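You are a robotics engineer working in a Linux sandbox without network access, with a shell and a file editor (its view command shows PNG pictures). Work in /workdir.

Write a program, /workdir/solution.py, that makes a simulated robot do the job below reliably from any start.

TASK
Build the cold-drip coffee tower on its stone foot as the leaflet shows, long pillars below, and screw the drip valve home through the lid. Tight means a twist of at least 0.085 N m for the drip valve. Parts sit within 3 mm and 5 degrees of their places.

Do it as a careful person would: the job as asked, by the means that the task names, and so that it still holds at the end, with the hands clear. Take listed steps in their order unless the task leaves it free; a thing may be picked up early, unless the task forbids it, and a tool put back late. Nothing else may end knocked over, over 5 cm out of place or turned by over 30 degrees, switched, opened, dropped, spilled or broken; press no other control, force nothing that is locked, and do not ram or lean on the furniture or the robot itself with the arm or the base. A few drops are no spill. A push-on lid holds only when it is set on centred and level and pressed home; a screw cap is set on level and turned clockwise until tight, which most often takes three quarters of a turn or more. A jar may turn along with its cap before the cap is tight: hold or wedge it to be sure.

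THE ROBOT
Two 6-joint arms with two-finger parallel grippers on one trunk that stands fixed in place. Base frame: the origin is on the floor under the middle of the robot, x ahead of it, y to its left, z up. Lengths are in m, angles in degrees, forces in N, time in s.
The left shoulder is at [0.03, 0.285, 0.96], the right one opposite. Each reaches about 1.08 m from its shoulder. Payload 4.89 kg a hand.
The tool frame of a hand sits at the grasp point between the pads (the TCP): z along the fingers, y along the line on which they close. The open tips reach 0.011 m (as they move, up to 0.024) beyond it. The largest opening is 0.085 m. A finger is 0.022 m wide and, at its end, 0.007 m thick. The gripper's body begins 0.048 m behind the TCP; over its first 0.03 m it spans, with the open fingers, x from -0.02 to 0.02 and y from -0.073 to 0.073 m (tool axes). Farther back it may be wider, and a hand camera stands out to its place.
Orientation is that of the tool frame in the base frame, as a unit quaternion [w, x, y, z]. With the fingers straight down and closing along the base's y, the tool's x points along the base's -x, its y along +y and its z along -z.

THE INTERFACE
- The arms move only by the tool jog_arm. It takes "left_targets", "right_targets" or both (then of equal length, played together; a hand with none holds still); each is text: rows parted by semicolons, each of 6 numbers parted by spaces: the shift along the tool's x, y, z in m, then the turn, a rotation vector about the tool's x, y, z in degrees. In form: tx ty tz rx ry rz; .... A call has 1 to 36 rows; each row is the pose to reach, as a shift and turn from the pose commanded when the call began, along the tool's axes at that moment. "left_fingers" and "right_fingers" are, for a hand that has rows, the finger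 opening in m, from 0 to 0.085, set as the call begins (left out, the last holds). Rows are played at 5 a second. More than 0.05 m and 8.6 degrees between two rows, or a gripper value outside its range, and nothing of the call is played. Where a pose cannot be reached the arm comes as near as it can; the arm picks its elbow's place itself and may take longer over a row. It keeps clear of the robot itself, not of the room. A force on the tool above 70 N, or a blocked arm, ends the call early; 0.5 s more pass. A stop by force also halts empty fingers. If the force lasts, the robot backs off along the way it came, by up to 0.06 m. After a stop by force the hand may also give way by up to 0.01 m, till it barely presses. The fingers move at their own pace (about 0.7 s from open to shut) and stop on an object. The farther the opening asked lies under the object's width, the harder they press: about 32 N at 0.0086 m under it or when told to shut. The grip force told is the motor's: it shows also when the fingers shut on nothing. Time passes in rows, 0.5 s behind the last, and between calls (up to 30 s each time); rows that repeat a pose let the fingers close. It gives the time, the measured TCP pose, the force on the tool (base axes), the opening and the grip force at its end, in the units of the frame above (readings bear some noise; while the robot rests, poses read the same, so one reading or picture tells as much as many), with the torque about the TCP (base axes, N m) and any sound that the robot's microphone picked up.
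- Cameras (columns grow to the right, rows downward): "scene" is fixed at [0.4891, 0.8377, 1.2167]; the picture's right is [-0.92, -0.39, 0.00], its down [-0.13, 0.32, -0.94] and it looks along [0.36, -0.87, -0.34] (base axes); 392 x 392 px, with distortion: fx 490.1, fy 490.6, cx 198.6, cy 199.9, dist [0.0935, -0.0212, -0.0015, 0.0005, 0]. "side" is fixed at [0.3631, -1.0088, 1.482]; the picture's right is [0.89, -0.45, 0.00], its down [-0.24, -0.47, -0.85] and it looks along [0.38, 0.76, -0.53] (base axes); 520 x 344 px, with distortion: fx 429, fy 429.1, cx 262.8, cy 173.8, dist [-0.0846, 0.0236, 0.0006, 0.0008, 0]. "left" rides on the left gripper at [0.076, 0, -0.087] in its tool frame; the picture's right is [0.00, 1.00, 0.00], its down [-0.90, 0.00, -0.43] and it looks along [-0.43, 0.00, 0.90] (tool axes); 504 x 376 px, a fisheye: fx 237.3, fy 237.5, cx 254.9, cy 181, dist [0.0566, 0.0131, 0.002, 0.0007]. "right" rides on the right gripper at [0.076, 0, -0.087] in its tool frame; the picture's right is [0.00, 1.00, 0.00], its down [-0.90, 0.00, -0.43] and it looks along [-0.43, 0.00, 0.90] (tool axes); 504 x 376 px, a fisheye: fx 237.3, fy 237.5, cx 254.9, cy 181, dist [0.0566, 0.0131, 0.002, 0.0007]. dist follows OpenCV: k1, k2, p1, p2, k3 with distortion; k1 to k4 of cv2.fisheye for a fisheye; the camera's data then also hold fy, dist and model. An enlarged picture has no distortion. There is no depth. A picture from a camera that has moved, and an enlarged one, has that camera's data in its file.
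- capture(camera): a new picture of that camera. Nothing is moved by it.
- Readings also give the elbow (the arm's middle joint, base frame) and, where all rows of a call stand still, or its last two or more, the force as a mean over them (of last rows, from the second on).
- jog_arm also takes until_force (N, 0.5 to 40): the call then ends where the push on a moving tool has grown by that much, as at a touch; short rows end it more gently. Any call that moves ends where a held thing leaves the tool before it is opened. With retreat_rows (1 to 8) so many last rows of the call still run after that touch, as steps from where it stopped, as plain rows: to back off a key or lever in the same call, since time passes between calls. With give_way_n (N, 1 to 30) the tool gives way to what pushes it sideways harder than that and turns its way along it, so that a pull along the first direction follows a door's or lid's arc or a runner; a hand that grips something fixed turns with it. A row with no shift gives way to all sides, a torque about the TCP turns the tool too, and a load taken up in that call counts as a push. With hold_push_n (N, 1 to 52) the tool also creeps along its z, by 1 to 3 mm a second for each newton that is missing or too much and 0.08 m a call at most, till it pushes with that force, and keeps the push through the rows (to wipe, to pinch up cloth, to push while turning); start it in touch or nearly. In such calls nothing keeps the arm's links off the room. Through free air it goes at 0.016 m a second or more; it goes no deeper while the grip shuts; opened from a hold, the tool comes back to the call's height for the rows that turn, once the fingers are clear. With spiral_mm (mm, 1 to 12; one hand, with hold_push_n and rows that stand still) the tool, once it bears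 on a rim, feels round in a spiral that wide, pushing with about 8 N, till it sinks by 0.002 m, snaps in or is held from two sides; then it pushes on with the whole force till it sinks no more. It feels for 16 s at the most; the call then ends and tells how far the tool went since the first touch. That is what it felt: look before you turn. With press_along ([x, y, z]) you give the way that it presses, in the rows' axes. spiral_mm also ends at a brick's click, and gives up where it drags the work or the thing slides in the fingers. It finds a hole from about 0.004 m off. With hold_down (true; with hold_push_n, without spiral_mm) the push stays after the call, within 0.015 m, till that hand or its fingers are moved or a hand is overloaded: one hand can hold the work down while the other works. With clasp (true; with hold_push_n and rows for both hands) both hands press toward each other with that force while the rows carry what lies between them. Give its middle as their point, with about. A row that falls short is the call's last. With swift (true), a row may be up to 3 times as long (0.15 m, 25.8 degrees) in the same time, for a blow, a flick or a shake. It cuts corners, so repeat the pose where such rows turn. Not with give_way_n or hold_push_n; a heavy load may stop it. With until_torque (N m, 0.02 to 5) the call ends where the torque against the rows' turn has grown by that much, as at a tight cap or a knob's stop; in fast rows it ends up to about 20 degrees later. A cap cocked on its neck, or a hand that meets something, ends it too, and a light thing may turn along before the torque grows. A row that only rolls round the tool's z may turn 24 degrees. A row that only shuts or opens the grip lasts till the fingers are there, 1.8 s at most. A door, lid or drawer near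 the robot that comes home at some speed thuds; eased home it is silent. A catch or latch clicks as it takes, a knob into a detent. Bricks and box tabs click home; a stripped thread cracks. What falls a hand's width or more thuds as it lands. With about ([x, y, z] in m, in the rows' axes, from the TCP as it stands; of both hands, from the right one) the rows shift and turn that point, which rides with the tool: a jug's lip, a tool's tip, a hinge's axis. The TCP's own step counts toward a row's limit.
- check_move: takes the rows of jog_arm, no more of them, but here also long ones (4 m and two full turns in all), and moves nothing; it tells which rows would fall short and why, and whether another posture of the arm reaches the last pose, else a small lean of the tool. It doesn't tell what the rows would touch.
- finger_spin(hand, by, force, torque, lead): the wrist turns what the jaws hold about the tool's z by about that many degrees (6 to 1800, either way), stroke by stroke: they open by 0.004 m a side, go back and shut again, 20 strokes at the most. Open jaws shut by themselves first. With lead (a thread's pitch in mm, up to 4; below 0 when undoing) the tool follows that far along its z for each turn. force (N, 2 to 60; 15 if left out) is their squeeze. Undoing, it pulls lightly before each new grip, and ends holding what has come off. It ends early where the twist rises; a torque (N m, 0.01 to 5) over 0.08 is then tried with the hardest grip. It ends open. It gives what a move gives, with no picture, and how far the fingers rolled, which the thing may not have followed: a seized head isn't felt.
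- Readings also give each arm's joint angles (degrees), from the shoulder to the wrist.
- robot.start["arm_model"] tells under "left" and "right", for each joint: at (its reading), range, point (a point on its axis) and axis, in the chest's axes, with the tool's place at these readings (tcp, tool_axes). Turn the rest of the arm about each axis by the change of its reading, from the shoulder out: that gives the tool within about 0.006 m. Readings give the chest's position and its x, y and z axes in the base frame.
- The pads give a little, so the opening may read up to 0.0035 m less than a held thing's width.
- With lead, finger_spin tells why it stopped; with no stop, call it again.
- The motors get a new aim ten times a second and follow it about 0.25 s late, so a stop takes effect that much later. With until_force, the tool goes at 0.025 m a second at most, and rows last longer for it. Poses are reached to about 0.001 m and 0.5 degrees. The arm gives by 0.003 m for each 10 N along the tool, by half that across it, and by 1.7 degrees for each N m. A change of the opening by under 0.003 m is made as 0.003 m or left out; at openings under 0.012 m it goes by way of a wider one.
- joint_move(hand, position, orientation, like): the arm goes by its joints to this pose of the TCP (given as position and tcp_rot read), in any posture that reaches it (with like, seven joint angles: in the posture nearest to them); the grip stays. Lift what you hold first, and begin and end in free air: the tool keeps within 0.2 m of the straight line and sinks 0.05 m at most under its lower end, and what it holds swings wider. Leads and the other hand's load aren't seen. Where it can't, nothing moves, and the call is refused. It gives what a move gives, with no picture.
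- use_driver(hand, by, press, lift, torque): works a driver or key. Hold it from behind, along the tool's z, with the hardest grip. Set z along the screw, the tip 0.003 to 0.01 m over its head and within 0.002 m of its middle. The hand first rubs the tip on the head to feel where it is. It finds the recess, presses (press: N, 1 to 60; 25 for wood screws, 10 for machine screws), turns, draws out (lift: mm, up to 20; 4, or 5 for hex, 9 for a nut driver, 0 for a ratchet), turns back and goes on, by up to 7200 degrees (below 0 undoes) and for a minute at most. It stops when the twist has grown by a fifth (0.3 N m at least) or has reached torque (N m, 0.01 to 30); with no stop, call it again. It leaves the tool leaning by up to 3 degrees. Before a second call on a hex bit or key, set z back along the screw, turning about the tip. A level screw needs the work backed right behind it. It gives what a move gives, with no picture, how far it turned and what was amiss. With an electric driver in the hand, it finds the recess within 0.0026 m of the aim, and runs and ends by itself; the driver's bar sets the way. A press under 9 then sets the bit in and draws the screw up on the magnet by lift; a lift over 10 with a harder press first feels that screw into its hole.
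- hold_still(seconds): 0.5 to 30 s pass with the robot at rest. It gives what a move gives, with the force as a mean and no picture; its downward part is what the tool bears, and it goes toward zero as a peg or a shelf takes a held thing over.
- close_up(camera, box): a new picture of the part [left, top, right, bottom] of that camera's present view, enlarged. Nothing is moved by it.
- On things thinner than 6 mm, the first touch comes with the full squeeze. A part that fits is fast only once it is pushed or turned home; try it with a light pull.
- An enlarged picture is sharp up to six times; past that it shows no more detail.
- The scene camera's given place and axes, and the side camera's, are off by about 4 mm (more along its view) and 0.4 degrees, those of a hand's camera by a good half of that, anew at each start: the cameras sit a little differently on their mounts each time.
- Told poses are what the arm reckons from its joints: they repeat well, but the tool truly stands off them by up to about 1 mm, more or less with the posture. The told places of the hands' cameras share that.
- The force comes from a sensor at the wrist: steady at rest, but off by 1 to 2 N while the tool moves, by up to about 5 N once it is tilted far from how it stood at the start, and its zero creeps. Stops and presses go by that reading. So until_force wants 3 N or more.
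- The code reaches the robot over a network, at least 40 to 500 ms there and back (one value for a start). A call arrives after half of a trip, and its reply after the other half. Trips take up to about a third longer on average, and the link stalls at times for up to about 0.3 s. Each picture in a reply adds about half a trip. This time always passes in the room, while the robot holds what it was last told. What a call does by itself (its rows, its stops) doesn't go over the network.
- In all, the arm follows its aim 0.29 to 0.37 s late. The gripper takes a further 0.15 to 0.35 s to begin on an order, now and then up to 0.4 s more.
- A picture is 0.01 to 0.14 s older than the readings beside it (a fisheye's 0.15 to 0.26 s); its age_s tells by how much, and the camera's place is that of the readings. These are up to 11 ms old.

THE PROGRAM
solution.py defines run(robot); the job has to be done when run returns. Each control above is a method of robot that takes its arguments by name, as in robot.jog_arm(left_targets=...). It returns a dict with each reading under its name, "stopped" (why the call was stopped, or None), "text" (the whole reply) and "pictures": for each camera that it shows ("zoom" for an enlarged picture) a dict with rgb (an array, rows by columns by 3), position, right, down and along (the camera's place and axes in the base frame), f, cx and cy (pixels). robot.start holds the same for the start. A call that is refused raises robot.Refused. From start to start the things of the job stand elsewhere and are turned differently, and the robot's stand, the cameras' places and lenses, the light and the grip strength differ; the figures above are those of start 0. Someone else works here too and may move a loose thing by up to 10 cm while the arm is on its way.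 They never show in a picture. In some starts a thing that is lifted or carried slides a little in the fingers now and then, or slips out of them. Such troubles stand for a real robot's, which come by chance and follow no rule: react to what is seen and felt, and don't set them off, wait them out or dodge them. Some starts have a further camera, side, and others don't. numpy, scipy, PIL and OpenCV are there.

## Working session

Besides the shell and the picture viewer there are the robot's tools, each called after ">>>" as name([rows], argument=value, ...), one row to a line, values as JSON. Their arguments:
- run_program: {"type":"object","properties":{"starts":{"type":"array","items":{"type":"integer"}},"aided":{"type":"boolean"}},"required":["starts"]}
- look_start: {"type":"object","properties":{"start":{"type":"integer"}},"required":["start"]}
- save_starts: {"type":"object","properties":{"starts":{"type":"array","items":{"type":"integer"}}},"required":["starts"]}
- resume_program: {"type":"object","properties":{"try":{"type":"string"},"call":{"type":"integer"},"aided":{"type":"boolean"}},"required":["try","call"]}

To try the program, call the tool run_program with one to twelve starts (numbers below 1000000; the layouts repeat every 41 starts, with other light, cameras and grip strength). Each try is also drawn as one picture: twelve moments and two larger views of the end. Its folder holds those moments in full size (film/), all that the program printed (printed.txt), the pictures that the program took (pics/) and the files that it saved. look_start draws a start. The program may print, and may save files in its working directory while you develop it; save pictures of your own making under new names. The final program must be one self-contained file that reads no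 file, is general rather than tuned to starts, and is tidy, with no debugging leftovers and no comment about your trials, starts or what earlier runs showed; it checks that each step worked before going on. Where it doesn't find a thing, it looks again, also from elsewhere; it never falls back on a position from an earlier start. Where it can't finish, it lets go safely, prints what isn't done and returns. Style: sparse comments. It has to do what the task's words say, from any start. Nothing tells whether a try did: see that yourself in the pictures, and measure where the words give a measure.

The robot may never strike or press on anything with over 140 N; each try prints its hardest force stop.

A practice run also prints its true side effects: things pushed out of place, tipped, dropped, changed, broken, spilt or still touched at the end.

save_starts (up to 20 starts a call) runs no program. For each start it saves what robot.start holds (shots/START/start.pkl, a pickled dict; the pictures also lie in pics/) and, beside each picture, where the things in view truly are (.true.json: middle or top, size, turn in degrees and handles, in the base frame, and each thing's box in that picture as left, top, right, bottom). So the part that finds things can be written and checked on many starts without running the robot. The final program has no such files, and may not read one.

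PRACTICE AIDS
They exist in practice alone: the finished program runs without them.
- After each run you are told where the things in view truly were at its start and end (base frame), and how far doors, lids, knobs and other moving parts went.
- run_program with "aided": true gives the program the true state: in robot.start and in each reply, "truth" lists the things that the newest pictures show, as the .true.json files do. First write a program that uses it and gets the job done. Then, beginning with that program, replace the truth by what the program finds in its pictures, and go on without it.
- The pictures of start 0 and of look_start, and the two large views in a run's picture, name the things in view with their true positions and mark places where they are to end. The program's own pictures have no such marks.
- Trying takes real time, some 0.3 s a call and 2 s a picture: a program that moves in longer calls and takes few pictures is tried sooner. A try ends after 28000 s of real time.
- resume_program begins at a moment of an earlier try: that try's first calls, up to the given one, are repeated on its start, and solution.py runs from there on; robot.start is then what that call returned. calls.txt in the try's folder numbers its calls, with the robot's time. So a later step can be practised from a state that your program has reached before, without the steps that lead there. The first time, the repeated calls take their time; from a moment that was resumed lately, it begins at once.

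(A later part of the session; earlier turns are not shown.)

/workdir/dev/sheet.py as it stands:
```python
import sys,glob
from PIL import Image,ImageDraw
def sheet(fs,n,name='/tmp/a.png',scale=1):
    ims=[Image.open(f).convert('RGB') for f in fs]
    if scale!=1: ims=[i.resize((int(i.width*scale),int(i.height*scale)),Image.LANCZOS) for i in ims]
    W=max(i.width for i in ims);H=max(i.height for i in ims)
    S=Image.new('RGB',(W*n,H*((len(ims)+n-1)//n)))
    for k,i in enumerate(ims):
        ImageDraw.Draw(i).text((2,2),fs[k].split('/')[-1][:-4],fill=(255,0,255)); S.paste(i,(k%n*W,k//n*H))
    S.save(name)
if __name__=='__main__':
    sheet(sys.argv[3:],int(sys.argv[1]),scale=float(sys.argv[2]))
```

>>> run_program(starts=[55,56,57,58,59,60,61,62,63,64,65,66], aided=false)

```text
start 55: the program ran to its end; ended at 978 s after 485 calls; force stops 0; side effects: none; picture: runs/025_start55/film.png
truly, at the start (base frame, m): tower foot middle [0.785, -0.03, 0.752], turned -90.0 degrees; long pillar middle [0.895, -0.195, 0.812], turned -90.0 degrees; long pillar middle [0.895, -0.265, 0.812], turned -90.0 degrees; long pillar middle [0.895, -0.335, 0.812], turned -90.0 degrees; ring shelf middle [0.782, 0.179, 0.757], turned -90.0 degrees; short pillar middle [0.83, -0.195, 0.795], turned -90.0 degrees; short pillar middle [0.83, -0.265, 0.795], turned -90.0 degrees; short pillar middle [0.83, -0.335, 0.795], turned -90.0 degrees; ring shelf middle [0.941, 0.379, 0.757], turned 63.0 degrees; coffee carafe middle [0.751, 0.325, 0.791], turned 82.0 degrees; grounds beaker middle [0.744, -0.205, 0.786], turned -90.0 degrees; stemmed filter middle [0.742, -0.305, 0.793], turned -90.0 degrees; water globe middle [0.955, 0.097, 0.789], turned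 -148.0 degrees; globe lid middle [0.888, -0.41, 0.761], turned 28.0 degrees; drip valve middle [0.742, -0.4, 0.803], turned 90.0 degrees; pillar board middle [0.81, -0.305, 0.756], turned -90.0 degrees
truly, at the end (base frame, m): tower foot middle [0.785, -0.03, 0.752], turned -90.0 degrees; long pillar middle [0.847, -0.03, 0.819], turned -66.0 degrees; long pillar middle [0.754, 0.024, 0.819], turned -6.0 degrees; long pillar middle [0.754, -0.084, 0.819], turned -67.0 degrees; ring shelf middle [0.785, -0.03, 0.883], turned -90.0 degrees; short pillar middle [0.846, -0.031, 0.929], turned -55.0 degrees; short pillar middle [0.753, 0.023, 0.929], turned -90.0 degrees; short pillar middle [0.753, -0.084, 0.929], turned -78.0 degrees; ring shelf middle [0.784, -0.031, 0.976], turned 30.0 degrees; coffee carafe middle [0.785, -0.03, 0.803], turned 58.0 degrees; grounds beaker middle [0.784, -0.031, 0.894], turned -79.0 degrees; stemmed filter middle [0.784, -0.031, 0.905], turned -78.0 degrees; water globe middle [0.784, -0.03, 1.01], turned -109.0 degrees; globe lid middle [0.784, -0.03, 1.057], turned 39.0 degrees; drip valve middle [0.784, -0.03, 1.029], turned 123.0 degrees
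!!! #308 SLIP the globe slipped out of the fingers tool(952.2 97.9 868.3) w 44.0
Trying again: the globe slipped out of the fingers.
The tower stands, and the valve is tight at 0.28 N m.

start 56: the program ran to its end; ended at 709 s after 337 calls; force stops 0; side effects: none; picture: runs/025_start56/film.png
truly, at the start (base frame, m): tower foot middle [0.785, -0.03, 0.752], turned -90.0 degrees; long pillar middle [0.895, -0.195, 0.812], turned -90.0 degrees; long pillar middle [0.895, -0.265, 0.812], turned -90.0 degrees; long pillar middle [0.895, -0.335, 0.812], turned -90.0 degrees; ring shelf middle [0.782, 0.179, 0.757], turned -90.0 degrees; short pillar middle [0.83, -0.195, 0.795], turned -90.0 degrees; short pillar middle [0.83, -0.265, 0.795], turned -90.0 degrees; short pillar middle [0.83, -0.335, 0.795], turned -90.0 degrees; ring shelf middle [0.918, 0.311, 0.757], turned -90.0 degrees; coffee carafe middle [0.749, 0.306, 0.791], turned -179.0 degrees; grounds beaker middle [0.744, -0.205, 0.786], turned -90.0 degrees; stemmed filter middle [0.846, -0.422, 0.793], turned 73.0 degrees; water globe middle [0.966, 0.073, 0.786], turned 174.0 degrees; globe lid middle [0.96, -0.288, 0.753], turned 76.0 degrees; drip valve middle [0.742, -0.4, 0.803], turned 90.0 degrees; pillar board middle [0.81, -0.305, 0.756], turned -90.0 degrees
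truly, at the end (base frame, m): tower foot middle [0.785, -0.03, 0.752], turned -90.0 degrees; long pillar middle [0.847, -0.029, 0.819], turned -53.0 degrees; long pillar middle [0.754, 0.024, 0.819], turned -5.0 degrees; long pillar middle [0.754, -0.083, 0.819], turned -54.0 degrees; ring shelf middle [0.785, -0.03, 0.883], turned -90.0 degrees; short pillar middle [0.847, -0.03, 0.929], turned -67.0 degrees; short pillar middle [0.754, 0.024, 0.93], turned -90.0 degrees; short pillar middle [0.771, -0.202, 0.757], turned -145.0 degrees; ring shelf middle [0.918, 0.311, 0.757], turned -90.0 degrees; coffee carafe middle [0.785, -0.029, 0.803], turned 157.0 degrees; grounds beaker middle [0.785, -0.029, 0.894], turned -78.0 degrees; stemmed filter middle [0.784, -0.03, 0.905], turned 97.0 degrees; water globe middle [0.966, 0.073, 0.786], turned 174.0 degrees; globe lid middle [0.96, -0.288, 0.753], turned 76.0 degrees; drip valve middle [0.742, -0.4, 0.803], turned 90.0 degrees
!!! #259 SLIP the short pillar slipped out of the fingers tool(783.5 -190.0 988.0) w 6.8
Trying again: the short pillar slipped out of the fingers.
Not finished: the short pillar was not found. Still to be set: shelf, short pillar, valve, globe, lid. The valve is not known to be tight.

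start 57: the program ran to its end; ended at 1078 s after 463 calls; force stops 0; side effects: none; picture: runs/025_start57/film.png
truly, at the start (base frame, m): tower foot middle [0.785, -0.03, 0.752], turned -90.0 degrees; long pillar middle [0.895, -0.195, 0.812], turned -90.0 degrees; long pillar middle [0.895, -0.265, 0.812], turned -90.0 degrees; long pillar middle [0.895, -0.335, 0.812], turned -90.0 degrees; ring shelf middle [0.782, 0.179, 0.757], turned -90.0 degrees; short pillar middle [0.83, -0.195, 0.795], turned -90.0 degrees; short pillar middle [0.83, -0.265, 0.795], turned -90.0 degrees; short pillar middle [0.83, -0.335, 0.795], turned -90.0 degrees; ring shelf middle [0.918, 0.311, 0.757], turned -90.0 degrees; coffee carafe middle [0.761, 0.37, 0.791], turned 46.0 degrees; grounds beaker middle [0.744, -0.205, 0.786], turned -90.0 degrees; stemmed filter middle [0.754, -0.345, 0.793], turned -80.0 degrees; water globe middle [0.949, -0.084, 0.781], turned -15.0 degrees; globe lid middle [0.964, -0.343, 0.753], turned -156.0 degrees; drip valve middle [0.742, -0.4, 0.803], turned 90.0 degrees; wide glassware board middle [0.85, 0.245, 0.744], turned -90.0 degrees
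truly, at the end (base frame, m): tower foot middle [0.785, -0.03, 0.752], turned -90.0 degrees; long pillar middle [0.847, -0.03, 0.819], turned -70.0 degrees; long pillar middle [0.754, 0.023, 0.819], turned -6.0 degrees; long pillar middle [0.754, -0.084, 0.819], turned -54.0 degrees; ring shelf middle [0.785, -0.03, 0.883], turned -90.0 degrees; short pillar middle [0.846, -0.031, 0.929], turned -57.0 degrees; short pillar middle [0.754, 0.023, 0.929], turned -90.0 degrees; short pillar middle [0.753, -0.084, 0.929], turned -78.0 degrees; ring shelf middle [0.784, -0.03, 0.976], turned -90.0 degrees; coffee carafe middle [0.785, -0.03, 0.803], turned 11.0 degrees; grounds beaker middle [0.784, -0.031, 0.894], turned -76.0 degrees; stemmed filter middle [0.784, -0.031, 0.905], turned -103.0 degrees; water globe middle [0.784, -0.03, 1.01], turned -56.0 degrees; globe lid middle [0.784, -0.03, 1.057], turned -133.0 degrees; drip valve middle [0.784, -0.03, 1.029], turned 113.0 degrees
The tower stands, and the valve is tight at 0.27 N m.

start 58: the program ran to its end; ended at 1027 s after 497 calls; force stops 0; side effects: none; picture: runs/025_start58/film.png
truly, at the start (base frame, m): tower foot middle [0.785, -0.08, 0.752], turned -90.0 degrees; long pillar middle [0.895, -0.245, 0.812], turned -90.0 degrees; long pillar middle [0.895, -0.315, 0.812], turned -90.0 degrees; long pillar middle [0.895, -0.385, 0.812], turned -90.0 degrees; ring shelf middle [0.782, 0.155, 0.757], turned -92.0 degrees; short pillar middle [0.83, -0.245, 0.795], turned -90.0 degrees; short pillar middle [0.83, -0.315, 0.795], turned -90.0 degrees; short pillar middle [0.83, -0.385, 0.795], turned -90.0 degrees; ring shelf middle [0.923, 0.281, 0.757], turned -92.0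 degrees; coffee carafe middle [0.76, 0.308, 0.791], turned -106.0 degrees; grounds beaker middle [0.744, -0.255, 0.786], turned -90.0 degrees; stemmed filter middle [0.968, -0.428, 0.785], turned 123.0 degrees; water globe middle [0.927, 0.069, 0.789], turned 4.0 degrees; globe lid middle [0.85, -0.465, 0.761], turned -90.0 degrees; drip valve middle [0.742, -0.45, 0.803], turned 90.0 degrees; wide glassware board middle [0.852, 0.218, 0.744], turned -92.0 degrees
truly, at the end (base frame, m): tower foot middle [0.785, -0.08, 0.752], turned -90.0 degrees; long pillar middle [0.847, -0.081, 0.819], turned -67.0 degrees; long pillar middle [0.755, -0.026, 0.819], turned -6.0 degrees; long pillar middle [0.754, -0.134, 0.819], turned -54.0 degrees; ring shelf middle [0.785, -0.08, 0.883], turned -91.0 degrees; short pillar middle [0.847, -0.081, 0.929], turned -67.0 degrees; short pillar middle [0.755, -0.026, 0.929], turned -91.0 degrees; short pillar middle [0.753, -0.133, 0.929], turned -67.0 degrees; ring shelf middle [0.785, -0.08, 0.976], turned -92.0 degrees; coffee carafe middle [0.785, -0.08, 0.803], turned -130.0 degrees; grounds beaker middle [0.785, -0.08, 0.894], turned -79.0 degrees; stemmed filter middle [0.784, -0.079, 0.905], turned 145.0 degrees; water globe middle [0.785, -0.08, 1.01], turned -15.0 degrees; globe lid middle [0.786, -0.08, 1.057], turned -96.0 degrees; drip valve middle [0.785, -0.08, 1.029], turned 108.0 degrees
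Trying again: the fingers did not close on the filter.
The tower stands, and the valve is tight at 0.24 N m.

start 59: the program ran to its end; ended at 945 s after 459 calls; force stops 0; side effects: none; picture: runs/025_start59/film.png
truly, at the start (base frame, m): tower foot middle [0.785, -0.03, 0.752], turned -90.0 degrees; long pillar middle [0.895, -0.195, 0.812], turned -90.0 degrees; long pillar middle [0.895, -0.265, 0.812], turned -90.0 degrees; long pillar middle [0.895, -0.335, 0.812], turned -90.0 degrees; ring shelf middle [0.771, 0.167, 0.757], turned -88.0 degrees; short pillar middle [0.83, -0.195, 0.795], turned -90.0 degrees; short pillar middle [0.83, -0.265, 0.795], turned -90.0 degrees; short pillar middle [0.83, -0.335, 0.795], turned -90.0 degrees; ring shelf middle [0.902, 0.304, 0.757], turned -88.0 degrees; coffee carafe middle [0.759, 0.346, 0.791], turned -44.0 degrees; grounds beaker middle [0.744, -0.205, 0.786], turned -90.0 degrees; stemmed filter middle [0.778, -0.337, 0.793], turned 174.0 degrees; water globe middle [0.938, 0.141, 0.789], turned -88.0 degrees; globe lid middle [0.905, -0.425, 0.761], turned -93.0 degrees; drip valve middle [0.742, -0.4, 0.803], turned 90.0 degrees; pillar board middle [0.81, -0.305, 0.756], turned -90.0 degrees
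truly, at the end (base frame, m): tower foot middle [0.785, -0.03, 0.752], turned -90.0 degrees; long pillar middle [0.847, -0.03, 0.819], turned -66.0 degrees; long pillar middle [0.754, 0.024, 0.819], turned -6.0 degrees; long pillar middle [0.754, -0.084, 0.819], turned -54.0 degrees; ring shelf middle [0.785, -0.03, 0.883], turned -90.0 degrees; short pillar middle [0.846, -0.029, 0.929], turned -66.0 degrees; short pillar middle [0.753, 0.024, 0.929], turned -91.0 degrees; short pillar middle [0.754, -0.083, 0.929], turned -78.0 degrees; ring shelf middle [0.784, -0.03, 0.976], turned -90.0 degrees; coffee carafe middle [0.785, -0.03, 0.803], turned -67.0 degrees; grounds beaker middle [0.785, -0.03, 0.894], turned -78.0 degrees; stemmed filter middle [0.785, -0.031, 0.905], turned 170.0 degrees; water globe middle [0.784, -0.03, 1.01], turned -112.0 degrees; globe lid middle [0.784, -0.03, 1.057], turned -66.0 degrees; drip valve middle [0.784, -0.03, 1.029], turned 115.0 degrees
The tower stands, and the valve is tight at 0.19 N m.

start 60: the program ran to its end; ended at 1154 s after 535 calls; force stops 0; side effects: none; picture: runs/025_start60/film.png
truly, at the start (base frame, m): tower foot middle [0.785, -0.03, 0.752], turned -90.0 degrees; long pillar middle [0.895, -0.195, 0.812], turned -90.0 degrees; long pillar middle [0.895, -0.265, 0.812], turned -90.0 degrees; long pillar middle [0.895, -0.335, 0.812], turned -90.0 degrees; ring shelf middle [0.772, 0.196, 0.757], turned -93.0 degrees; short pillar middle [0.83, -0.195, 0.795], turned -90.0 degrees; short pillar middle [0.83, -0.265, 0.795], turned -90.0 degrees; short pillar middle [0.83, -0.335, 0.795], turned -90.0 degrees; ring shelf middle [0.915, 0.321, 0.757], turned -93.0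 degrees; coffee carafe middle [0.772, 0.373, 0.791], turned 68.0 degrees; grounds beaker middle [0.744, -0.205, 0.786], turned -90.0 degrees; stemmed filter middle [0.745, -0.344, 0.793], turned -91.0 degrees; water globe middle [0.957, 0.069, 0.781], turned 174.0 degrees; globe lid middle [0.94, -0.433, 0.757], turned 135.0 degrees; drip valve middle [0.742, -0.4, 0.803], turned 90.0 degrees; pillar board middle [0.81, -0.305, 0.756], turned -90.0 degrees
truly, at the end (base frame, m): tower foot middle [0.785, -0.03, 0.752], turned -90.0 degrees; long pillar middle [0.847, -0.03, 0.819], turned -66.0 degrees; long pillar middle [0.754, 0.024, 0.819], turned 4.0 degrees; long pillar middle [0.754, -0.083, 0.819], turned -54.0 degrees; ring shelf middle [0.785, -0.03, 0.883], turned -91.0 degrees; short pillar middle [0.847, -0.031, 0.929], turned -68.0 degrees; short pillar middle [0.755, 0.024, 0.929], turned -92.0 degrees; short pillar middle [0.753, -0.083, 0.929], turned -79.0 degrees; ring shelf middle [0.785, -0.03, 0.976], turned -91.0 degrees; coffee carafe middle [0.785, -0.03, 0.803], turned 45.0 degrees; grounds beaker middle [0.785, -0.029, 0.894], turned -77.0 degrees; stemmed filter middle [0.785, -0.029, 0.905], turned -124.0 degrees; water globe middle [0.784, -0.03, 1.01], turned 138.0 degrees; globe lid middle [0.784, -0.03, 1.057], turned 135.0 degrees; drip valve middle [0.784, -0.03, 1.029], turned 89.0 degrees
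Trying again: the carafe is no longer where it was.
!!! #353 SLIP the lid slipped out of the fingers tool(903.5 -431.7 910.7) w 13.3
Trying again: the lid slipped out of the fingers.
The tower stands, and the valve is tight at 0.18 N m.

start 61: the program ran to its end; ended at 1016 s after 504 calls; force stops 0; side effects: none; picture: runs/025_start61/film.png
truly, at the start (base frame, m): tower foot middle [0.785, -0.08, 0.752], turned -90.0 degrees; long pillar middle [0.895, -0.245, 0.812], turned -90.0 degrees; long pillar middle [0.895, -0.315, 0.812], turned -90.0 degrees; long pillar middle [0.895, -0.385, 0.812], turned -90.0 degrees; ring shelf middle [0.772, 0.135, 0.757], turned -92.0 degrees; short pillar middle [0.83, -0.245, 0.795], turned -90.0 degrees; short pillar middle [0.83, -0.315, 0.795], turned -90.0 degrees; short pillar middle [0.83, -0.385, 0.795], turned -90.0 degrees; ring shelf middle [0.933, 0.316, 0.757], turned -81.0 degrees; coffee carafe middle [0.746, 0.302, 0.791], turned -92.0 degrees; grounds beaker middle [0.744, -0.255, 0.786], turned -90.0 degrees; stemmed filter middle [0.742, -0.355, 0.793], turned -90.0 degrees; water globe middle [0.937, 0.097, 0.789], turned -92.0 degrees; globe lid middle [0.966, -0.383, 0.753], turned -4.0 degrees; drip valve middle [0.742, -0.45, 0.803], turned 90.0 degrees; pillar board middle [0.81, -0.355, 0.756], turned -90.0 degrees
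truly, at the end (base frame, m): tower foot middle [0.785, -0.08, 0.752], turned -90.0 degrees; long pillar middle [0.847, -0.08, 0.819], turned -66.0 degrees; long pillar middle [0.754, -0.026, 0.819], turned -6.0 degrees; long pillar middle [0.754, -0.133, 0.819], turned -55.0 degrees; ring shelf middle [0.785, -0.08, 0.883], turned -91.0 degrees; short pillar middle [0.847, -0.081, 0.929], turned -68.0 degrees; short pillar middle [0.755, -0.025, 0.929], turned -91.0 degrees; short pillar middle [0.753, -0.133, 0.929], turned -67.0 degrees; ring shelf middle [0.785, -0.079, 0.976], turned -91.0 degrees; coffee carafe middle [0.785, -0.079, 0.803], turned -117.0 degrees; grounds beaker middle [0.785, -0.079, 0.894], turned -79.0 degrees; stemmed filter middle [0.785, -0.08, 0.905], turned -67.0 degrees; water globe middle [0.785, -0.079, 1.01], turned -114.0 degrees; globe lid middle [0.785, -0.079, 1.057], turned 14.0 degrees; drip valve middle [0.785, -0.079, 1.029], turned 104.0 degrees
The shelf stopped short of its seat; trying again.
The tower stands, and the valve is tight at 0.20 N m.

start 62: the program ran to its end; ended at 1054 s after 498 calls; force stops 0; side effects: none; picture: runs/025_start62/film.png
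truly, at the start (base frame, m): tower foot middle [0.785, 0.02, 0.752], turned -90.0 degrees; long pillar middle [0.895, -0.145, 0.812], turned -90.0 degrees; long pillar middle [0.895, -0.215, 0.812], turned -90.0 degrees; long pillar middle [0.895, -0.285, 0.812], turned -90.0 degrees; ring shelf middle [0.782, 0.229, 0.757], turned -90.0 degrees; short pillar middle [0.83, -0.145, 0.795], turned -90.0 degrees; short pillar middle [0.83, -0.215, 0.795], turned -90.0 degrees; short pillar middle [0.83, -0.285, 0.795], turned -90.0 degrees; ring shelf middle [0.918, 0.361, 0.757], turned -90.0 degrees; coffee carafe middle [0.75, 0.395, 0.791], turned -90.0 degrees; grounds beaker middle [0.744, -0.155, 0.786], turned -90.0 degrees; stemmed filter middle [0.836, -0.363, 0.793], turned -57.0 degrees; water globe middle [0.95, 0.04, 0.781], turned -161.0 degrees; globe lid middle [0.935, -0.345, 0.758], turned -159.0 degrees; drip valve middle [0.742, -0.35, 0.803], turned 90.0 degrees; wide glassware board middle [0.85, 0.295, 0.744], turned -90.0 degrees
truly, at the end (base frame, m): tower foot middle [0.785, 0.02, 0.752], turned -90.0 degrees; long pillar middle [0.847, 0.02, 0.819], turned -102.0 degrees; long pillar middle [0.754, 0.074, 0.819], turned 6.0 degrees; long pillar middle [0.754, -0.033, 0.819], turned -54.0 degrees; ring shelf middle [0.785, 0.02, 0.883], turned -90.0 degrees; short pillar middle [0.846, 0.021, 0.929], turned -115.0 degrees; short pillar middle [0.753, 0.074, 0.929], turned -6.0 degrees; short pillar middle [0.754, -0.033, 0.929], turned -78.0 degrees; ring shelf middle [0.784, 0.021, 0.976], turned -90.0 degrees; coffee carafe middle [0.785, 0.021, 0.803], turned -114.0 degrees; grounds beaker middle [0.785, 0.02, 0.894], turned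 -78.0 degrees; stemmed filter middle [0.784, 0.02, 0.905], turned -21.0 degrees; water globe middle [0.784, 0.02, 1.01], turned -161.0 degrees; globe lid middle [0.784, 0.02, 1.057], turned -123.0 degrees; drip valve middle [0.784, 0.02, 1.029], turned 127.0 degrees
The long pillar stopped short of its seat; trying again.
The globe stopped short of its seat; trying again.
The tower stands, and the valve is tight at 0.33 N m.

start 63: the program ran to its end; ended at 1158 s after 535 calls; force stops 0; side effects: none; picture: runs/025_start63/film.png
truly, at the start (base frame, m): tower foot middle [0.835, -0.03, 0.752], turned -90.0 degrees; long pillar middle [0.945, -0.195, 0.812], turned -90.0 degrees; long pillar middle [0.945, -0.265, 0.812], turned -90.0 degrees; long pillar middle [0.945, -0.335, 0.812], turned -90.0 degrees; ring shelf middle [0.83, 0.171, 0.757], turned -86.0 degrees; short pillar middle [0.88, -0.195, 0.795], turned -90.0 degrees; short pillar middle [0.88, -0.265, 0.795], turned -90.0 degrees; short pillar middle [0.88, -0.335, 0.795], turned -90.0 degrees; ring shelf middle [0.952, 0.377, 0.757], turned -161.0 degrees; coffee carafe middle [0.766, 0.355, 0.791], turned -112.0 degrees; grounds beaker middle [0.794, -0.205, 0.786], turned -90.0 degrees; stemmed filter middle [0.844, -0.396, 0.793], turned -86.0 degrees; water globe middle [0.998, 0.152, 0.789], turned -86.0 degrees; globe lid middle [0.936, -0.423, 0.761], turned -72.0 degrees; drip valve middle [0.792, -0.4, 0.803], turned 90.0 degrees; pillar board middle [0.86, -0.305, 0.756], turned -90.0 degrees
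truly, at the end (base frame, m): tower foot middle [0.835, -0.03, 0.752], turned -90.0 degrees; long pillar middle [0.897, -0.03, 0.819], turned -55.0 degrees; long pillar middle [0.804, 0.024, 0.819], turned -6.0 degrees; long pillar middle [0.804, -0.084, 0.819], turned -54.0 degrees; ring shelf middle [0.835, -0.03, 0.883], turned -91.0 degrees; short pillar middle [0.897, -0.031, 0.929], turned -66.0 degrees; short pillar middle [0.805, 0.024, 0.929], turned -79.0 degrees; short pillar middle [0.803, -0.083, 0.929], turned -67.0 degrees; ring shelf middle [0.835, -0.03, 0.976], turned 149.0 degrees; coffee carafe middle [0.835, -0.03, 0.803], turned -148.0 degrees; grounds beaker middle [0.835, -0.03, 0.894], turned -79.0 degrees; stemmed filter middle [0.836, -0.031, 0.905], turned -63.0 degrees; water globe middle [0.835, -0.03, 1.01], turned -113.0 degrees; globe lid middle [0.835, -0.03, 1.057], turned -69.0 degrees; drip valve middle [0.835, -0.03, 1.029], turned 103.0 degrees
!!! #282 SLIP the shelf slipped out of the fingers tool(961.2 324.4 797.8) w 37.2
Trying again: the shelf slipped out of the fingers.
!!! #362 SLIP the lid slipped out of the fingers tool(932.8 -423.1 875.5) w 13.2
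Trying again: the lid slipped out of the fingers.
The tower stands, and the valve is tight at 0.21 N m.

start 64: the program ran to its end; ended at 1012 s after 512 calls; force stops 0; side effects: none; picture: runs/025_start64/film.png
truly, at the start (base frame, m): tower foot middle [0.785, 0.07, 0.752], turned -90.0 degrees; long pillar middle [0.895, -0.095, 0.812], turned -90.0 degrees; long pillar middle [0.895, -0.165, 0.812], turned -90.0 degrees; long pillar middle [0.895, -0.235, 0.812], turned -90.0 degrees; ring shelf middle [0.782, 0.279, 0.757], turned -90.0 degrees; short pillar middle [0.83, -0.095, 0.795], turned -90.0 degrees; short pillar middle [0.83, -0.165, 0.795], turned -90.0 degrees; short pillar middle [0.83, -0.235, 0.795], turned -90.0 degrees; ring shelf middle [0.918, 0.411, 0.757], turned -90.0 degrees; coffee carafe middle [0.762, 0.473, 0.791], turned 128.0 degrees; grounds beaker middle [0.744, -0.105, 0.786], turned -90.0 degrees; stemmed filter middle [0.742, -0.205, 0.793], turned -90.0 degrees; water globe middle [0.947, 0.168, 0.785], turned -55.0 degrees; globe lid middle [0.821, -0.333, 0.761], turned -40.0 degrees; drip valve middle [0.742, -0.3, 0.803], turned 90.0 degrees; pillar board middle [0.81, -0.205, 0.756], turned -90.0 degrees
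truly, at the end (base frame, m): tower foot middle [0.785, 0.07, 0.752], turned -90.0 degrees; long pillar middle [0.847, 0.07, 0.819], turned -108.0 degrees; long pillar middle [0.754, 0.124, 0.819], turned -43.0 degrees; long pillar middle [0.754, 0.017, 0.819], turned -66.0 degrees; ring shelf middle [0.785, 0.07, 0.883], turned -91.0 degrees; short pillar middle [0.847, 0.069, 0.929], turned -104.0 degrees; short pillar middle [0.755, 0.125, 0.929], turned -7.0 degrees; short pillar middle [0.753, 0.017, 0.929], turned -67.0 degrees; ring shelf middle [0.785, 0.071, 0.976], turned -92.0 degrees; coffee carafe middle [0.784, 0.07, 0.803], turned 104.0 degrees; grounds beaker middle [0.785, 0.07, 0.894], turned -79.0 degrees; stemmed filter middle [0.785, 0.07, 0.905], turned -67.0 degrees; water globe middle [0.784, 0.07, 1.01], turned -45.0 degrees; globe lid middle [0.784, 0.071, 1.057], turned -114.0 degrees; drip valve middle [0.784, 0.07, 1.029], turned 87.0 degrees
The tower stands, and the valve is tight at 0.34 N m.

start 65: the program ran to its end; ended at 1007 s after 461 calls; force stops 0; side effects: none; picture: runs/025_start65/film.png
truly, at the start (base frame, m): tower foot middle [0.785, -0.03, 0.752], turned -90.0 degrees; long pillar middle [0.895, -0.195, 0.812], turned -90.0 degrees; long pillar middle [0.895, -0.265, 0.812], turned -90.0 degrees; long pillar middle [0.895, -0.335, 0.812], turned -90.0 degrees; ring shelf middle [0.786, 0.168, 0.757], turned -87.0 degrees; short pillar middle [0.83, -0.195, 0.795], turned -90.0 degrees; short pillar middle [0.83, -0.265, 0.795], turned -90.0 degrees; short pillar middle [0.83, -0.335, 0.795], turned -90.0 degrees; ring shelf middle [0.915, 0.307, 0.757], turned -87.0 degrees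; coffee carafe middle [0.753, 0.372, 0.791], turned 6.0 degrees; grounds beaker middle [0.744, -0.205, 0.786], turned -90.0 degrees; stemmed filter middle [0.754, -0.347, 0.793], turned 5.0 degrees; water globe middle [0.947, -0.03, 0.781], turned -46.0 degrees; globe lid middle [1.049, -0.4, 0.753], turned -133.0 degrees; drip valve middle [0.742, -0.4, 0.803], turned 90.0 degrees; pillar board middle [0.81, -0.305, 0.756], turned -90.0 degrees
truly, at the end (base frame, m): tower foot middle [0.785, -0.03, 0.752], turned -90.0 degrees; long pillar middle [0.847, -0.03, 0.819], turned -66.0 degrees; long pillar middle [0.754, 0.024, 0.819], turned -6.0 degrees; long pillar middle [0.754, -0.083, 0.819], turned -54.0 degrees; ring shelf middle [0.785, -0.029, 0.883], turned -90.0 degrees; short pillar middle [0.847, -0.03, 0.929], turned -66.0 degrees; short pillar middle [0.754, 0.024, 0.929], turned -91.0 degrees; short pillar middle [0.754, -0.083, 0.93], turned -78.0 degrees; ring shelf middle [0.785, -0.03, 0.976], turned -90.0 degrees; coffee carafe middle [0.785, -0.03, 0.803], turned -30.0 degrees; grounds beaker middle [0.785, -0.03, 0.894], turned -78.0 degrees; stemmed filter middle [0.785, -0.03, 0.905], turned -31.0 degrees; water globe middle [0.786, -0.03, 1.01], turned -70.0 degrees; globe lid middle [0.848, -0.249, 0.761], turned -49.0 degrees; drip valve middle [0.742, -0.4, 0.803], turned 90.0 degrees
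Trying again: the globe is no longer where it was.
!!! #382 SLIP the lid slipped out of the fingers tool(867.7 -178.9 1052.9) w 13.6
Trying again: the lid slipped out of the fingers.
Not finished: the lid was not found. Still to be set: valve, lid. The valve is not known to be tight.

start 66: the program ran to its end; ended at 964 s after 484 calls; force stops 0; side effects: none; picture: runs/025_start66/film.png
truly, at the start (base frame, m): tower foot middle [0.785, -0.03, 0.752], turned -90.0 degrees; long pillar middle [0.895, -0.195, 0.812], turned -90.0 degrees; long pillar middle [0.895, -0.265, 0.812], turned -90.0 degrees; long pillar middle [0.895, -0.335, 0.812], turned -90.0 degrees; ring shelf middle [0.771, 0.177, 0.757], turned -89.0 degrees; short pillar middle [0.83, -0.195, 0.795], turned -90.0 degrees; short pillar middle [0.83, -0.265, 0.795], turned -90.0 degrees; short pillar middle [0.83, -0.335, 0.795], turned -90.0 degrees; ring shelf middle [0.953, 0.319, 0.757], turned 82.0 degrees; coffee carafe middle [0.786, 0.379, 0.791], turned 132.0 degrees; grounds beaker middle [0.744, -0.205, 0.786], turned -90.0 degrees; stemmed filter middle [0.742, -0.305, 0.793], turned -90.0 degrees; water globe middle [0.947, 0.064, 0.781], turned -42.0 degrees; globe lid middle [0.8, -0.434, 0.761], turned 173.0 degrees; drip valve middle [0.742, -0.4, 0.803], turned 90.0 degrees; pillar board middle [0.81, -0.305, 0.756], turned -90.0 degrees
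truly, at the end (base frame, m): tower foot middle [0.785, -0.03, 0.752], turned -90.0 degrees; long pillar middle [0.847, -0.029, 0.819], turned -66.0 degrees; long pillar middle [0.754, 0.024, 0.819], turned -12.0 degrees; long pillar middle [0.754, -0.083, 0.819], turned -54.0 degrees; ring shelf middle [0.785, -0.029, 0.883], turned -90.0 degrees; short pillar middle [0.846, -0.029, 0.929], turned -66.0 degrees; short pillar middle [0.753, 0.024, 0.929], turned -90.0 degrees; short pillar middle [0.754, -0.083, 0.929], turned -78.0 degrees; ring shelf middle [0.784, -0.029, 0.976], turned 30.0 degrees; coffee carafe middle [0.785, -0.029, 0.803], turned 96.0 degrees; grounds beaker middle [0.784, -0.029, 0.894], turned -78.0 degrees; stemmed filter middle [0.784, -0.029, 0.905], turned -78.0 degrees; water globe middle [0.784, -0.029, 1.01], turned -54.0 degrees; globe lid middle [0.784, -0.029, 1.057], turned 116.0 degrees; drip valve middle [0.784, -0.029, 1.029], turned 115.0 degrees
The globe stopped short of its seat; trying again.
The tower stands, and the valve is tight at 0.20 N m.
```

```bash
cd /workdir; for s in 56 65; do grep -A22 'SLIP' runs/025_start$s/log.txt | cut -c1-150; done; for s in 55 60 63; do grep -B4 -A8 'SLIP' runs/025_start$s/log.txt | cut -c1-150; done; ls runs/025_start65/pics/*.png | tail -32 | xargs -n1 basename | tr '\n' ' '; ls runs/025_start56/pics/*.png | tail -32 | xargs -n1 basename | tr '\n' ' '
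```

```text
!!! #259 SLIP the short pillar slipped out of the fingers tool(783.5 -190.0 988.0) w 6.8
   at ['persist', 'work', 'fetch', 'travel', 'move', 'follow', 'play', 'play']
Trying again: the short pillar slipped out of the fingers.
     seat error (-32.3 106.3 -18.5) turn(0.3 -0.4 0.0)
#262 t=528 cpu=65 search short pillar
   #269 refine short pillar q=0.27 at(824.7 -266.5 742.9) moved(-1.0 -3.1 -2.1) 
   #274 refine short pillar q=0.14 at(827.5 -267.9 742.1) moved(-1.2 0.6 -0.8) 
   #274 refine short pillar q=0.19 at(699.3 -79.4 743.8) moved(-2.4 -0.0 -1.2) 
   #279 refine short pillar q=0.12 at(701.4 -83.0 744.6) moved(-0.9 -0.6 0.8) 
   #297 refine short pillar q=0.24 at(1090.2 -248.7 746.4) moved(-5.8 1.3 1.4) 
   #302 refine short pillar q=0.11 at(1094.6 -252.7 746.8) moved(0.4 2.0 0.3) 
   #302 refine short pillar q=0.18 at(1098.8 -31.3 744.8) moved(-0.2 1.7 -0.2) 
   #307 refine short pillar q=0.08 at(1092.6 -37.1 743.9) moved(-1.2 0.2 -0.9) 
   #325 refine short pillar q=0.34 at(1047.7 189.5 744.8) moved(1.7 -0.5 -0.2) 
   #330 refine short pillar q=0.13 at(1044.8 187.0 744.1) moved(2.1 -0.6 -0.7) 
   #330 refine short pillar q=0.29 at(1076.8 190.4 745.1) moved(0.8 0.4 0.1) 
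   #335 refine short pillar q=0.13 at(1070.8 196.4 744.2) moved(0.1 -0.0 -0.9) 
   at ['run', 'build', 'storey', 'g', 'add', 'persist', 'g', 'search']
Not finished: the short pillar was not found. Still to be set: shelf, short pillar, valve, globe, lid. The valve is not known to be tight.
!!! #382 SLIP the lid slipped out of the fingers tool(867.7 -178.9 1052.9) w 13.6
   at ['persist', 'work', 'fetch', 'travel', 'move', 'follow', 'play', 'play']
Trying again: the lid slipped out of the fingers.
     seat error (-88.6 146.5 33.5) turn(0.0 0.5 0.0)
#385 t=818 cpu=82 search lid
   #392 refine lid q=0.52 at(848.1 -249.7 748.1) moved(0.6 -1.5 -0.5) 
   #397 refine lid q=0.31 at(847.0 -248.5 754.2) moved(-0.5 -3.0 3.0) 
   #397 refine lid q=0.20 at(888.4 -207.4 737.0) moved(0.1 -3.2 -3.6) 
   #402 refine lid q=0.15 at(875.7 -201.4 748.6) moved(-4.1 -3.2 2.6) 
   #420 refine lid q=0.61 at(1058.9 -159.4 765.7) moved(-5.7 -2.7 11.6) 
   #426 refine lid q=0.30 at(1064.4 -143.6 755.1) moved(-0.5 0.0 1.0) 
   #426 refine lid q=0.57 at(1064.7 -136.5 755.3) moved(-3.9 0.9 7.2) 
   #431 refine lid q=0.30 at(1063.8 -144.7 756.3) moved(0.5 -0.7 0.3) 
   #449 refine lid q=0.48 at(847.7 -250.3 751.9) moved(0.4 -0.3 1.8) 
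   #454 refine lid q=0.25 at(844.0 -250.2 755.1) moved(-0.7 -0.3 -0.9) 
   #454 refine lid q=0.00 at(1032.0 2.0 740.0) moved(0.0 0.0 0.0) 
   #459 refine lid q=0.10 at(1035.3 18.3 752.3) moved(-1.3 3.2 2.2) 
   at ['run', 'build', 'g', 'add', 'persist', 'g', 'search']
Not finished: the lid was not found. Still to be set: valve, lid. The valve is not known to be tight.
   #302 refine globe q=0.62 at(954.1 97.4 749.7) moved(-0.8 1.4 1.7) 
#302 t=549 cpu=69 pick left globe yaw -24 lean 19 room 38
   #304 pick globe q=0.63 at(953.7 97.2 750.0) moved(-1.4 0.8 0.3) 
   #308 stop: stopped in row 6 (left hand): the held thing left the tool; the commanded pose is now the measured one | F(0.4 0.9 -0.3)
!!! #308 SLIP the globe slipped out of the fingers tool(952.2 97.9 868.3) w 44.0
   at ['persist', 'work', 'fetch', 'g', 'pick', 'move', 'follow', 'play', 'play']
Trying again: the globe slipped out of the fingers.
     seat error (-169.3 -126.5 194.1) turn(0.3 0.2 0.0)
#311 t=565 cpu=69 search globe
   #318 refine globe q=0.50 at(949.3 89.0 746.8) moved(-0.9 1.5 0.3) 
   #324 refine globe q=0.57 at(948.8 90.1 748.9) moved(-0.1 -0.6 0.3) 
   #329 refine globe q=0.61 at(948.8 89.7 749.1) moved(-0.0 -0.7 0.6) 
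#329 t=611 cpu=75 pick left globe yaw -64 lean 21 room 38
   #345 refine lid q=0.71 at(937.5 -432.0 743.5) moved(0.8 1.3 -1.6) 
#345 t=690 cpu=74 pick right lid yaw -0 lean 8 room 48
   #348 pick lid q=0.70 at(937.2 -432.1 743.8) moved(-0.3 -0.1 0.2) 
   #353 stop: stopped in row 6 (right hand): the held thing left the tool; the commanded pose is now the measured one | F(-0.4 0.3 0.2)
!!! #353 SLIP the lid slipped out of the fingers tool(903.5 -431.7 910.7) w 13.3
   at ['persist', 'work', 'fetch', 'travel', 'move', 'follow', 'play', 'play']
Trying again: the lid slipped out of the fingers.
     seat error (-113.6 400.9 176.4) turn(0.2 -11.1 0.0)
#356 t=712 cpu=75 search lid
   #363 refine lid q=0.70 at(911.1 -433.1 746.2) moved(-1.2 0.8 0.2) 
   #368 refine lid q=0.78 at(911.5 -432.6 747.2) moved(-0.0 0.4 -0.8) 
   #373 refine lid q=0.78 at(911.3 -432.5 747.3) moved(-0.1 0.1 -0.7) 
#373 t=762 cpu=78 pick right lid yaw 0 lean 19 room 58
#274 t=528 cpu=60 add shelf
#275 t=534 cpu=62 pick left shelf yaw 12 lean 19 room 49
   #278 pick shelf q=0.77 at(951.5 376.7 747.0) moved(-0.6 -0.6 0.9) 
   #282 stop: stopped in row 6 (left hand): the held thing left the tool; the commanded pose is now the measured one | F(0.6 -0.5 -1.8)
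!!! #282 SLIP the shelf slipped out of the fingers tool(961.2 324.4 797.8) w 37.2
   at ['persist', 'work', 'fetch', 'g', 'pick', 'move', 'follow', 'play', 'play']
Trying again: the shelf slipped out of the fingers.
     seat error (-116.6 -406.3 195.7) turn(0.3 0.1 -48.6)
#285 t=552 cpu=62 search shelf
   #293 refine shelf q=0.73 at(955.2 373.9 746.2) moved(-0.6 -0.4 1.2) 
   #298 refine shelf q=0.71 at(954.5 374.5 748.1) moved(-0.7 0.5 1.8) 
#299 t=593 cpu=65 pick left shelf yaw 11 lean 19 room 49
   #302 pick shelf q=0.76 at(954.3 374.3 748.0) moved(-0.2 -0.1 -0.0) 
--
   #353 refine lid q=0.78 at(935.7 -422.7 747.6) moved(0.7 -0.8 -0.4) 
#353 t=697 cpu=72 pick right lid yaw 12 lean 19 room 55
   #356 pick lid q=0.75 at(935.5 -422.6 747.6) moved(-0.3 0.2 0.0) 
   #362 stop: stopped in row 1 (right hand): the held thing left the tool; the commanded pose is now the measured one | F(0.3 -0.1 -0.7)
!!! #362 SLIP the lid slipped out of the fingers tool(932.8 -423.1 875.5) w 13.2
   at ['persist', 'work', 'fetch', 'travel', 'move', 'follow', 'play', 'play']
Trying again: the lid slipped out of the fingers.
     seat error (-99.7 393.2 211.7) turn(-0.0 -0.3 0.0)
#365 t=720 cpu=72 search lid
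   #372 refine lid q=0.71 at(930.1 -421.2 746.2) moved(-1.3 -0.7 0.2) 
   #377 refine lid q=0.78 at(930.6 -420.4 747.5) moved(0.0 0.8 -0.5) 
   #382 refine lid q=0.77 at(930.5 -420.3 747.4) moved(-0.1 0.1 -0.6) 
#382 t=770 cpu=76 pick right lid yaw 12 lean 19 room 56
427_right.png 431_right.png 433_right.png 435_right.png 438_zoom.png 440_zoom.png 443_zoom.png 446_zoom.png 449_left.png 451_left.png 453_left.png 455_left.png 458_right.png 460_right.png 462_right.png 464_right.png 469_zoom.png 471_zoom.png 474_zoom.png 476_zoom.png 479_left.png 481_left.png 483_left.png 485_left.png 488_right.png 491_right.png 493_right.png 495_right.png 498_zoom.png 500_zoom.png 503_zoom.png 505_zoom.png 298_right.png 302_right.png 304_right.png 306_right.png 310_zoom.png 312_zoom.png 315_zoom.png 317_zoom.png 320_left.png 323_left.png 325_left.png 327_left.png 330_right.png 332_right.png 334_right.png 336_right.png 340_zoom.png 342_zoom.png 345_zoom.png 347_zoom.png 350_left.png 352_left.png 354_left.png 357_left.png 360_right.png 362_right.png 364_right.png 366_right.png 369_zoom.png 372_zoom.png 375_zoom.png 377_zoom.png 
```

```bash
cd /workdir; python3 dev/sheet.py 3 1 $(ls runs/025_start65/pics/*.png | awk -F/ '{n=substr($4,1,3)+0; if(n>=420&&n<=440) print}' | tail -7 | head -6 | tail -4) $(ls runs/025_start65/pics/4{38,40}_zoom.png);  python3 dev/sheet.py 3 1 runs/025_start65/pics/{431_right,438_zoom,440_zoom}.png runs/025_start56/pics/{302_right,304_right,306_right}.png; cat runs/025_start65/calls.txt | sed -n '376,392p' | cut -c1-160
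```

```text
376 800.2 s close_up
377 801.8 s jog_arm
378 804.4 s jog_arm
379 806.9 s jog_arm
380 808.9 s jog_arm
381 811.4 s jog_arm
382 815.0 s jog_arm
383 815.2 s capture
384 815.5 s capture
385 817.5 s jog_arm
386 823.0 s jog_arm
387 825.3 s jog_arm
388 825.5 s capture
389 830.0 s jog_arm
390 830.2 s capture
391 838.0 s jog_arm
392 838.2 s capture
```

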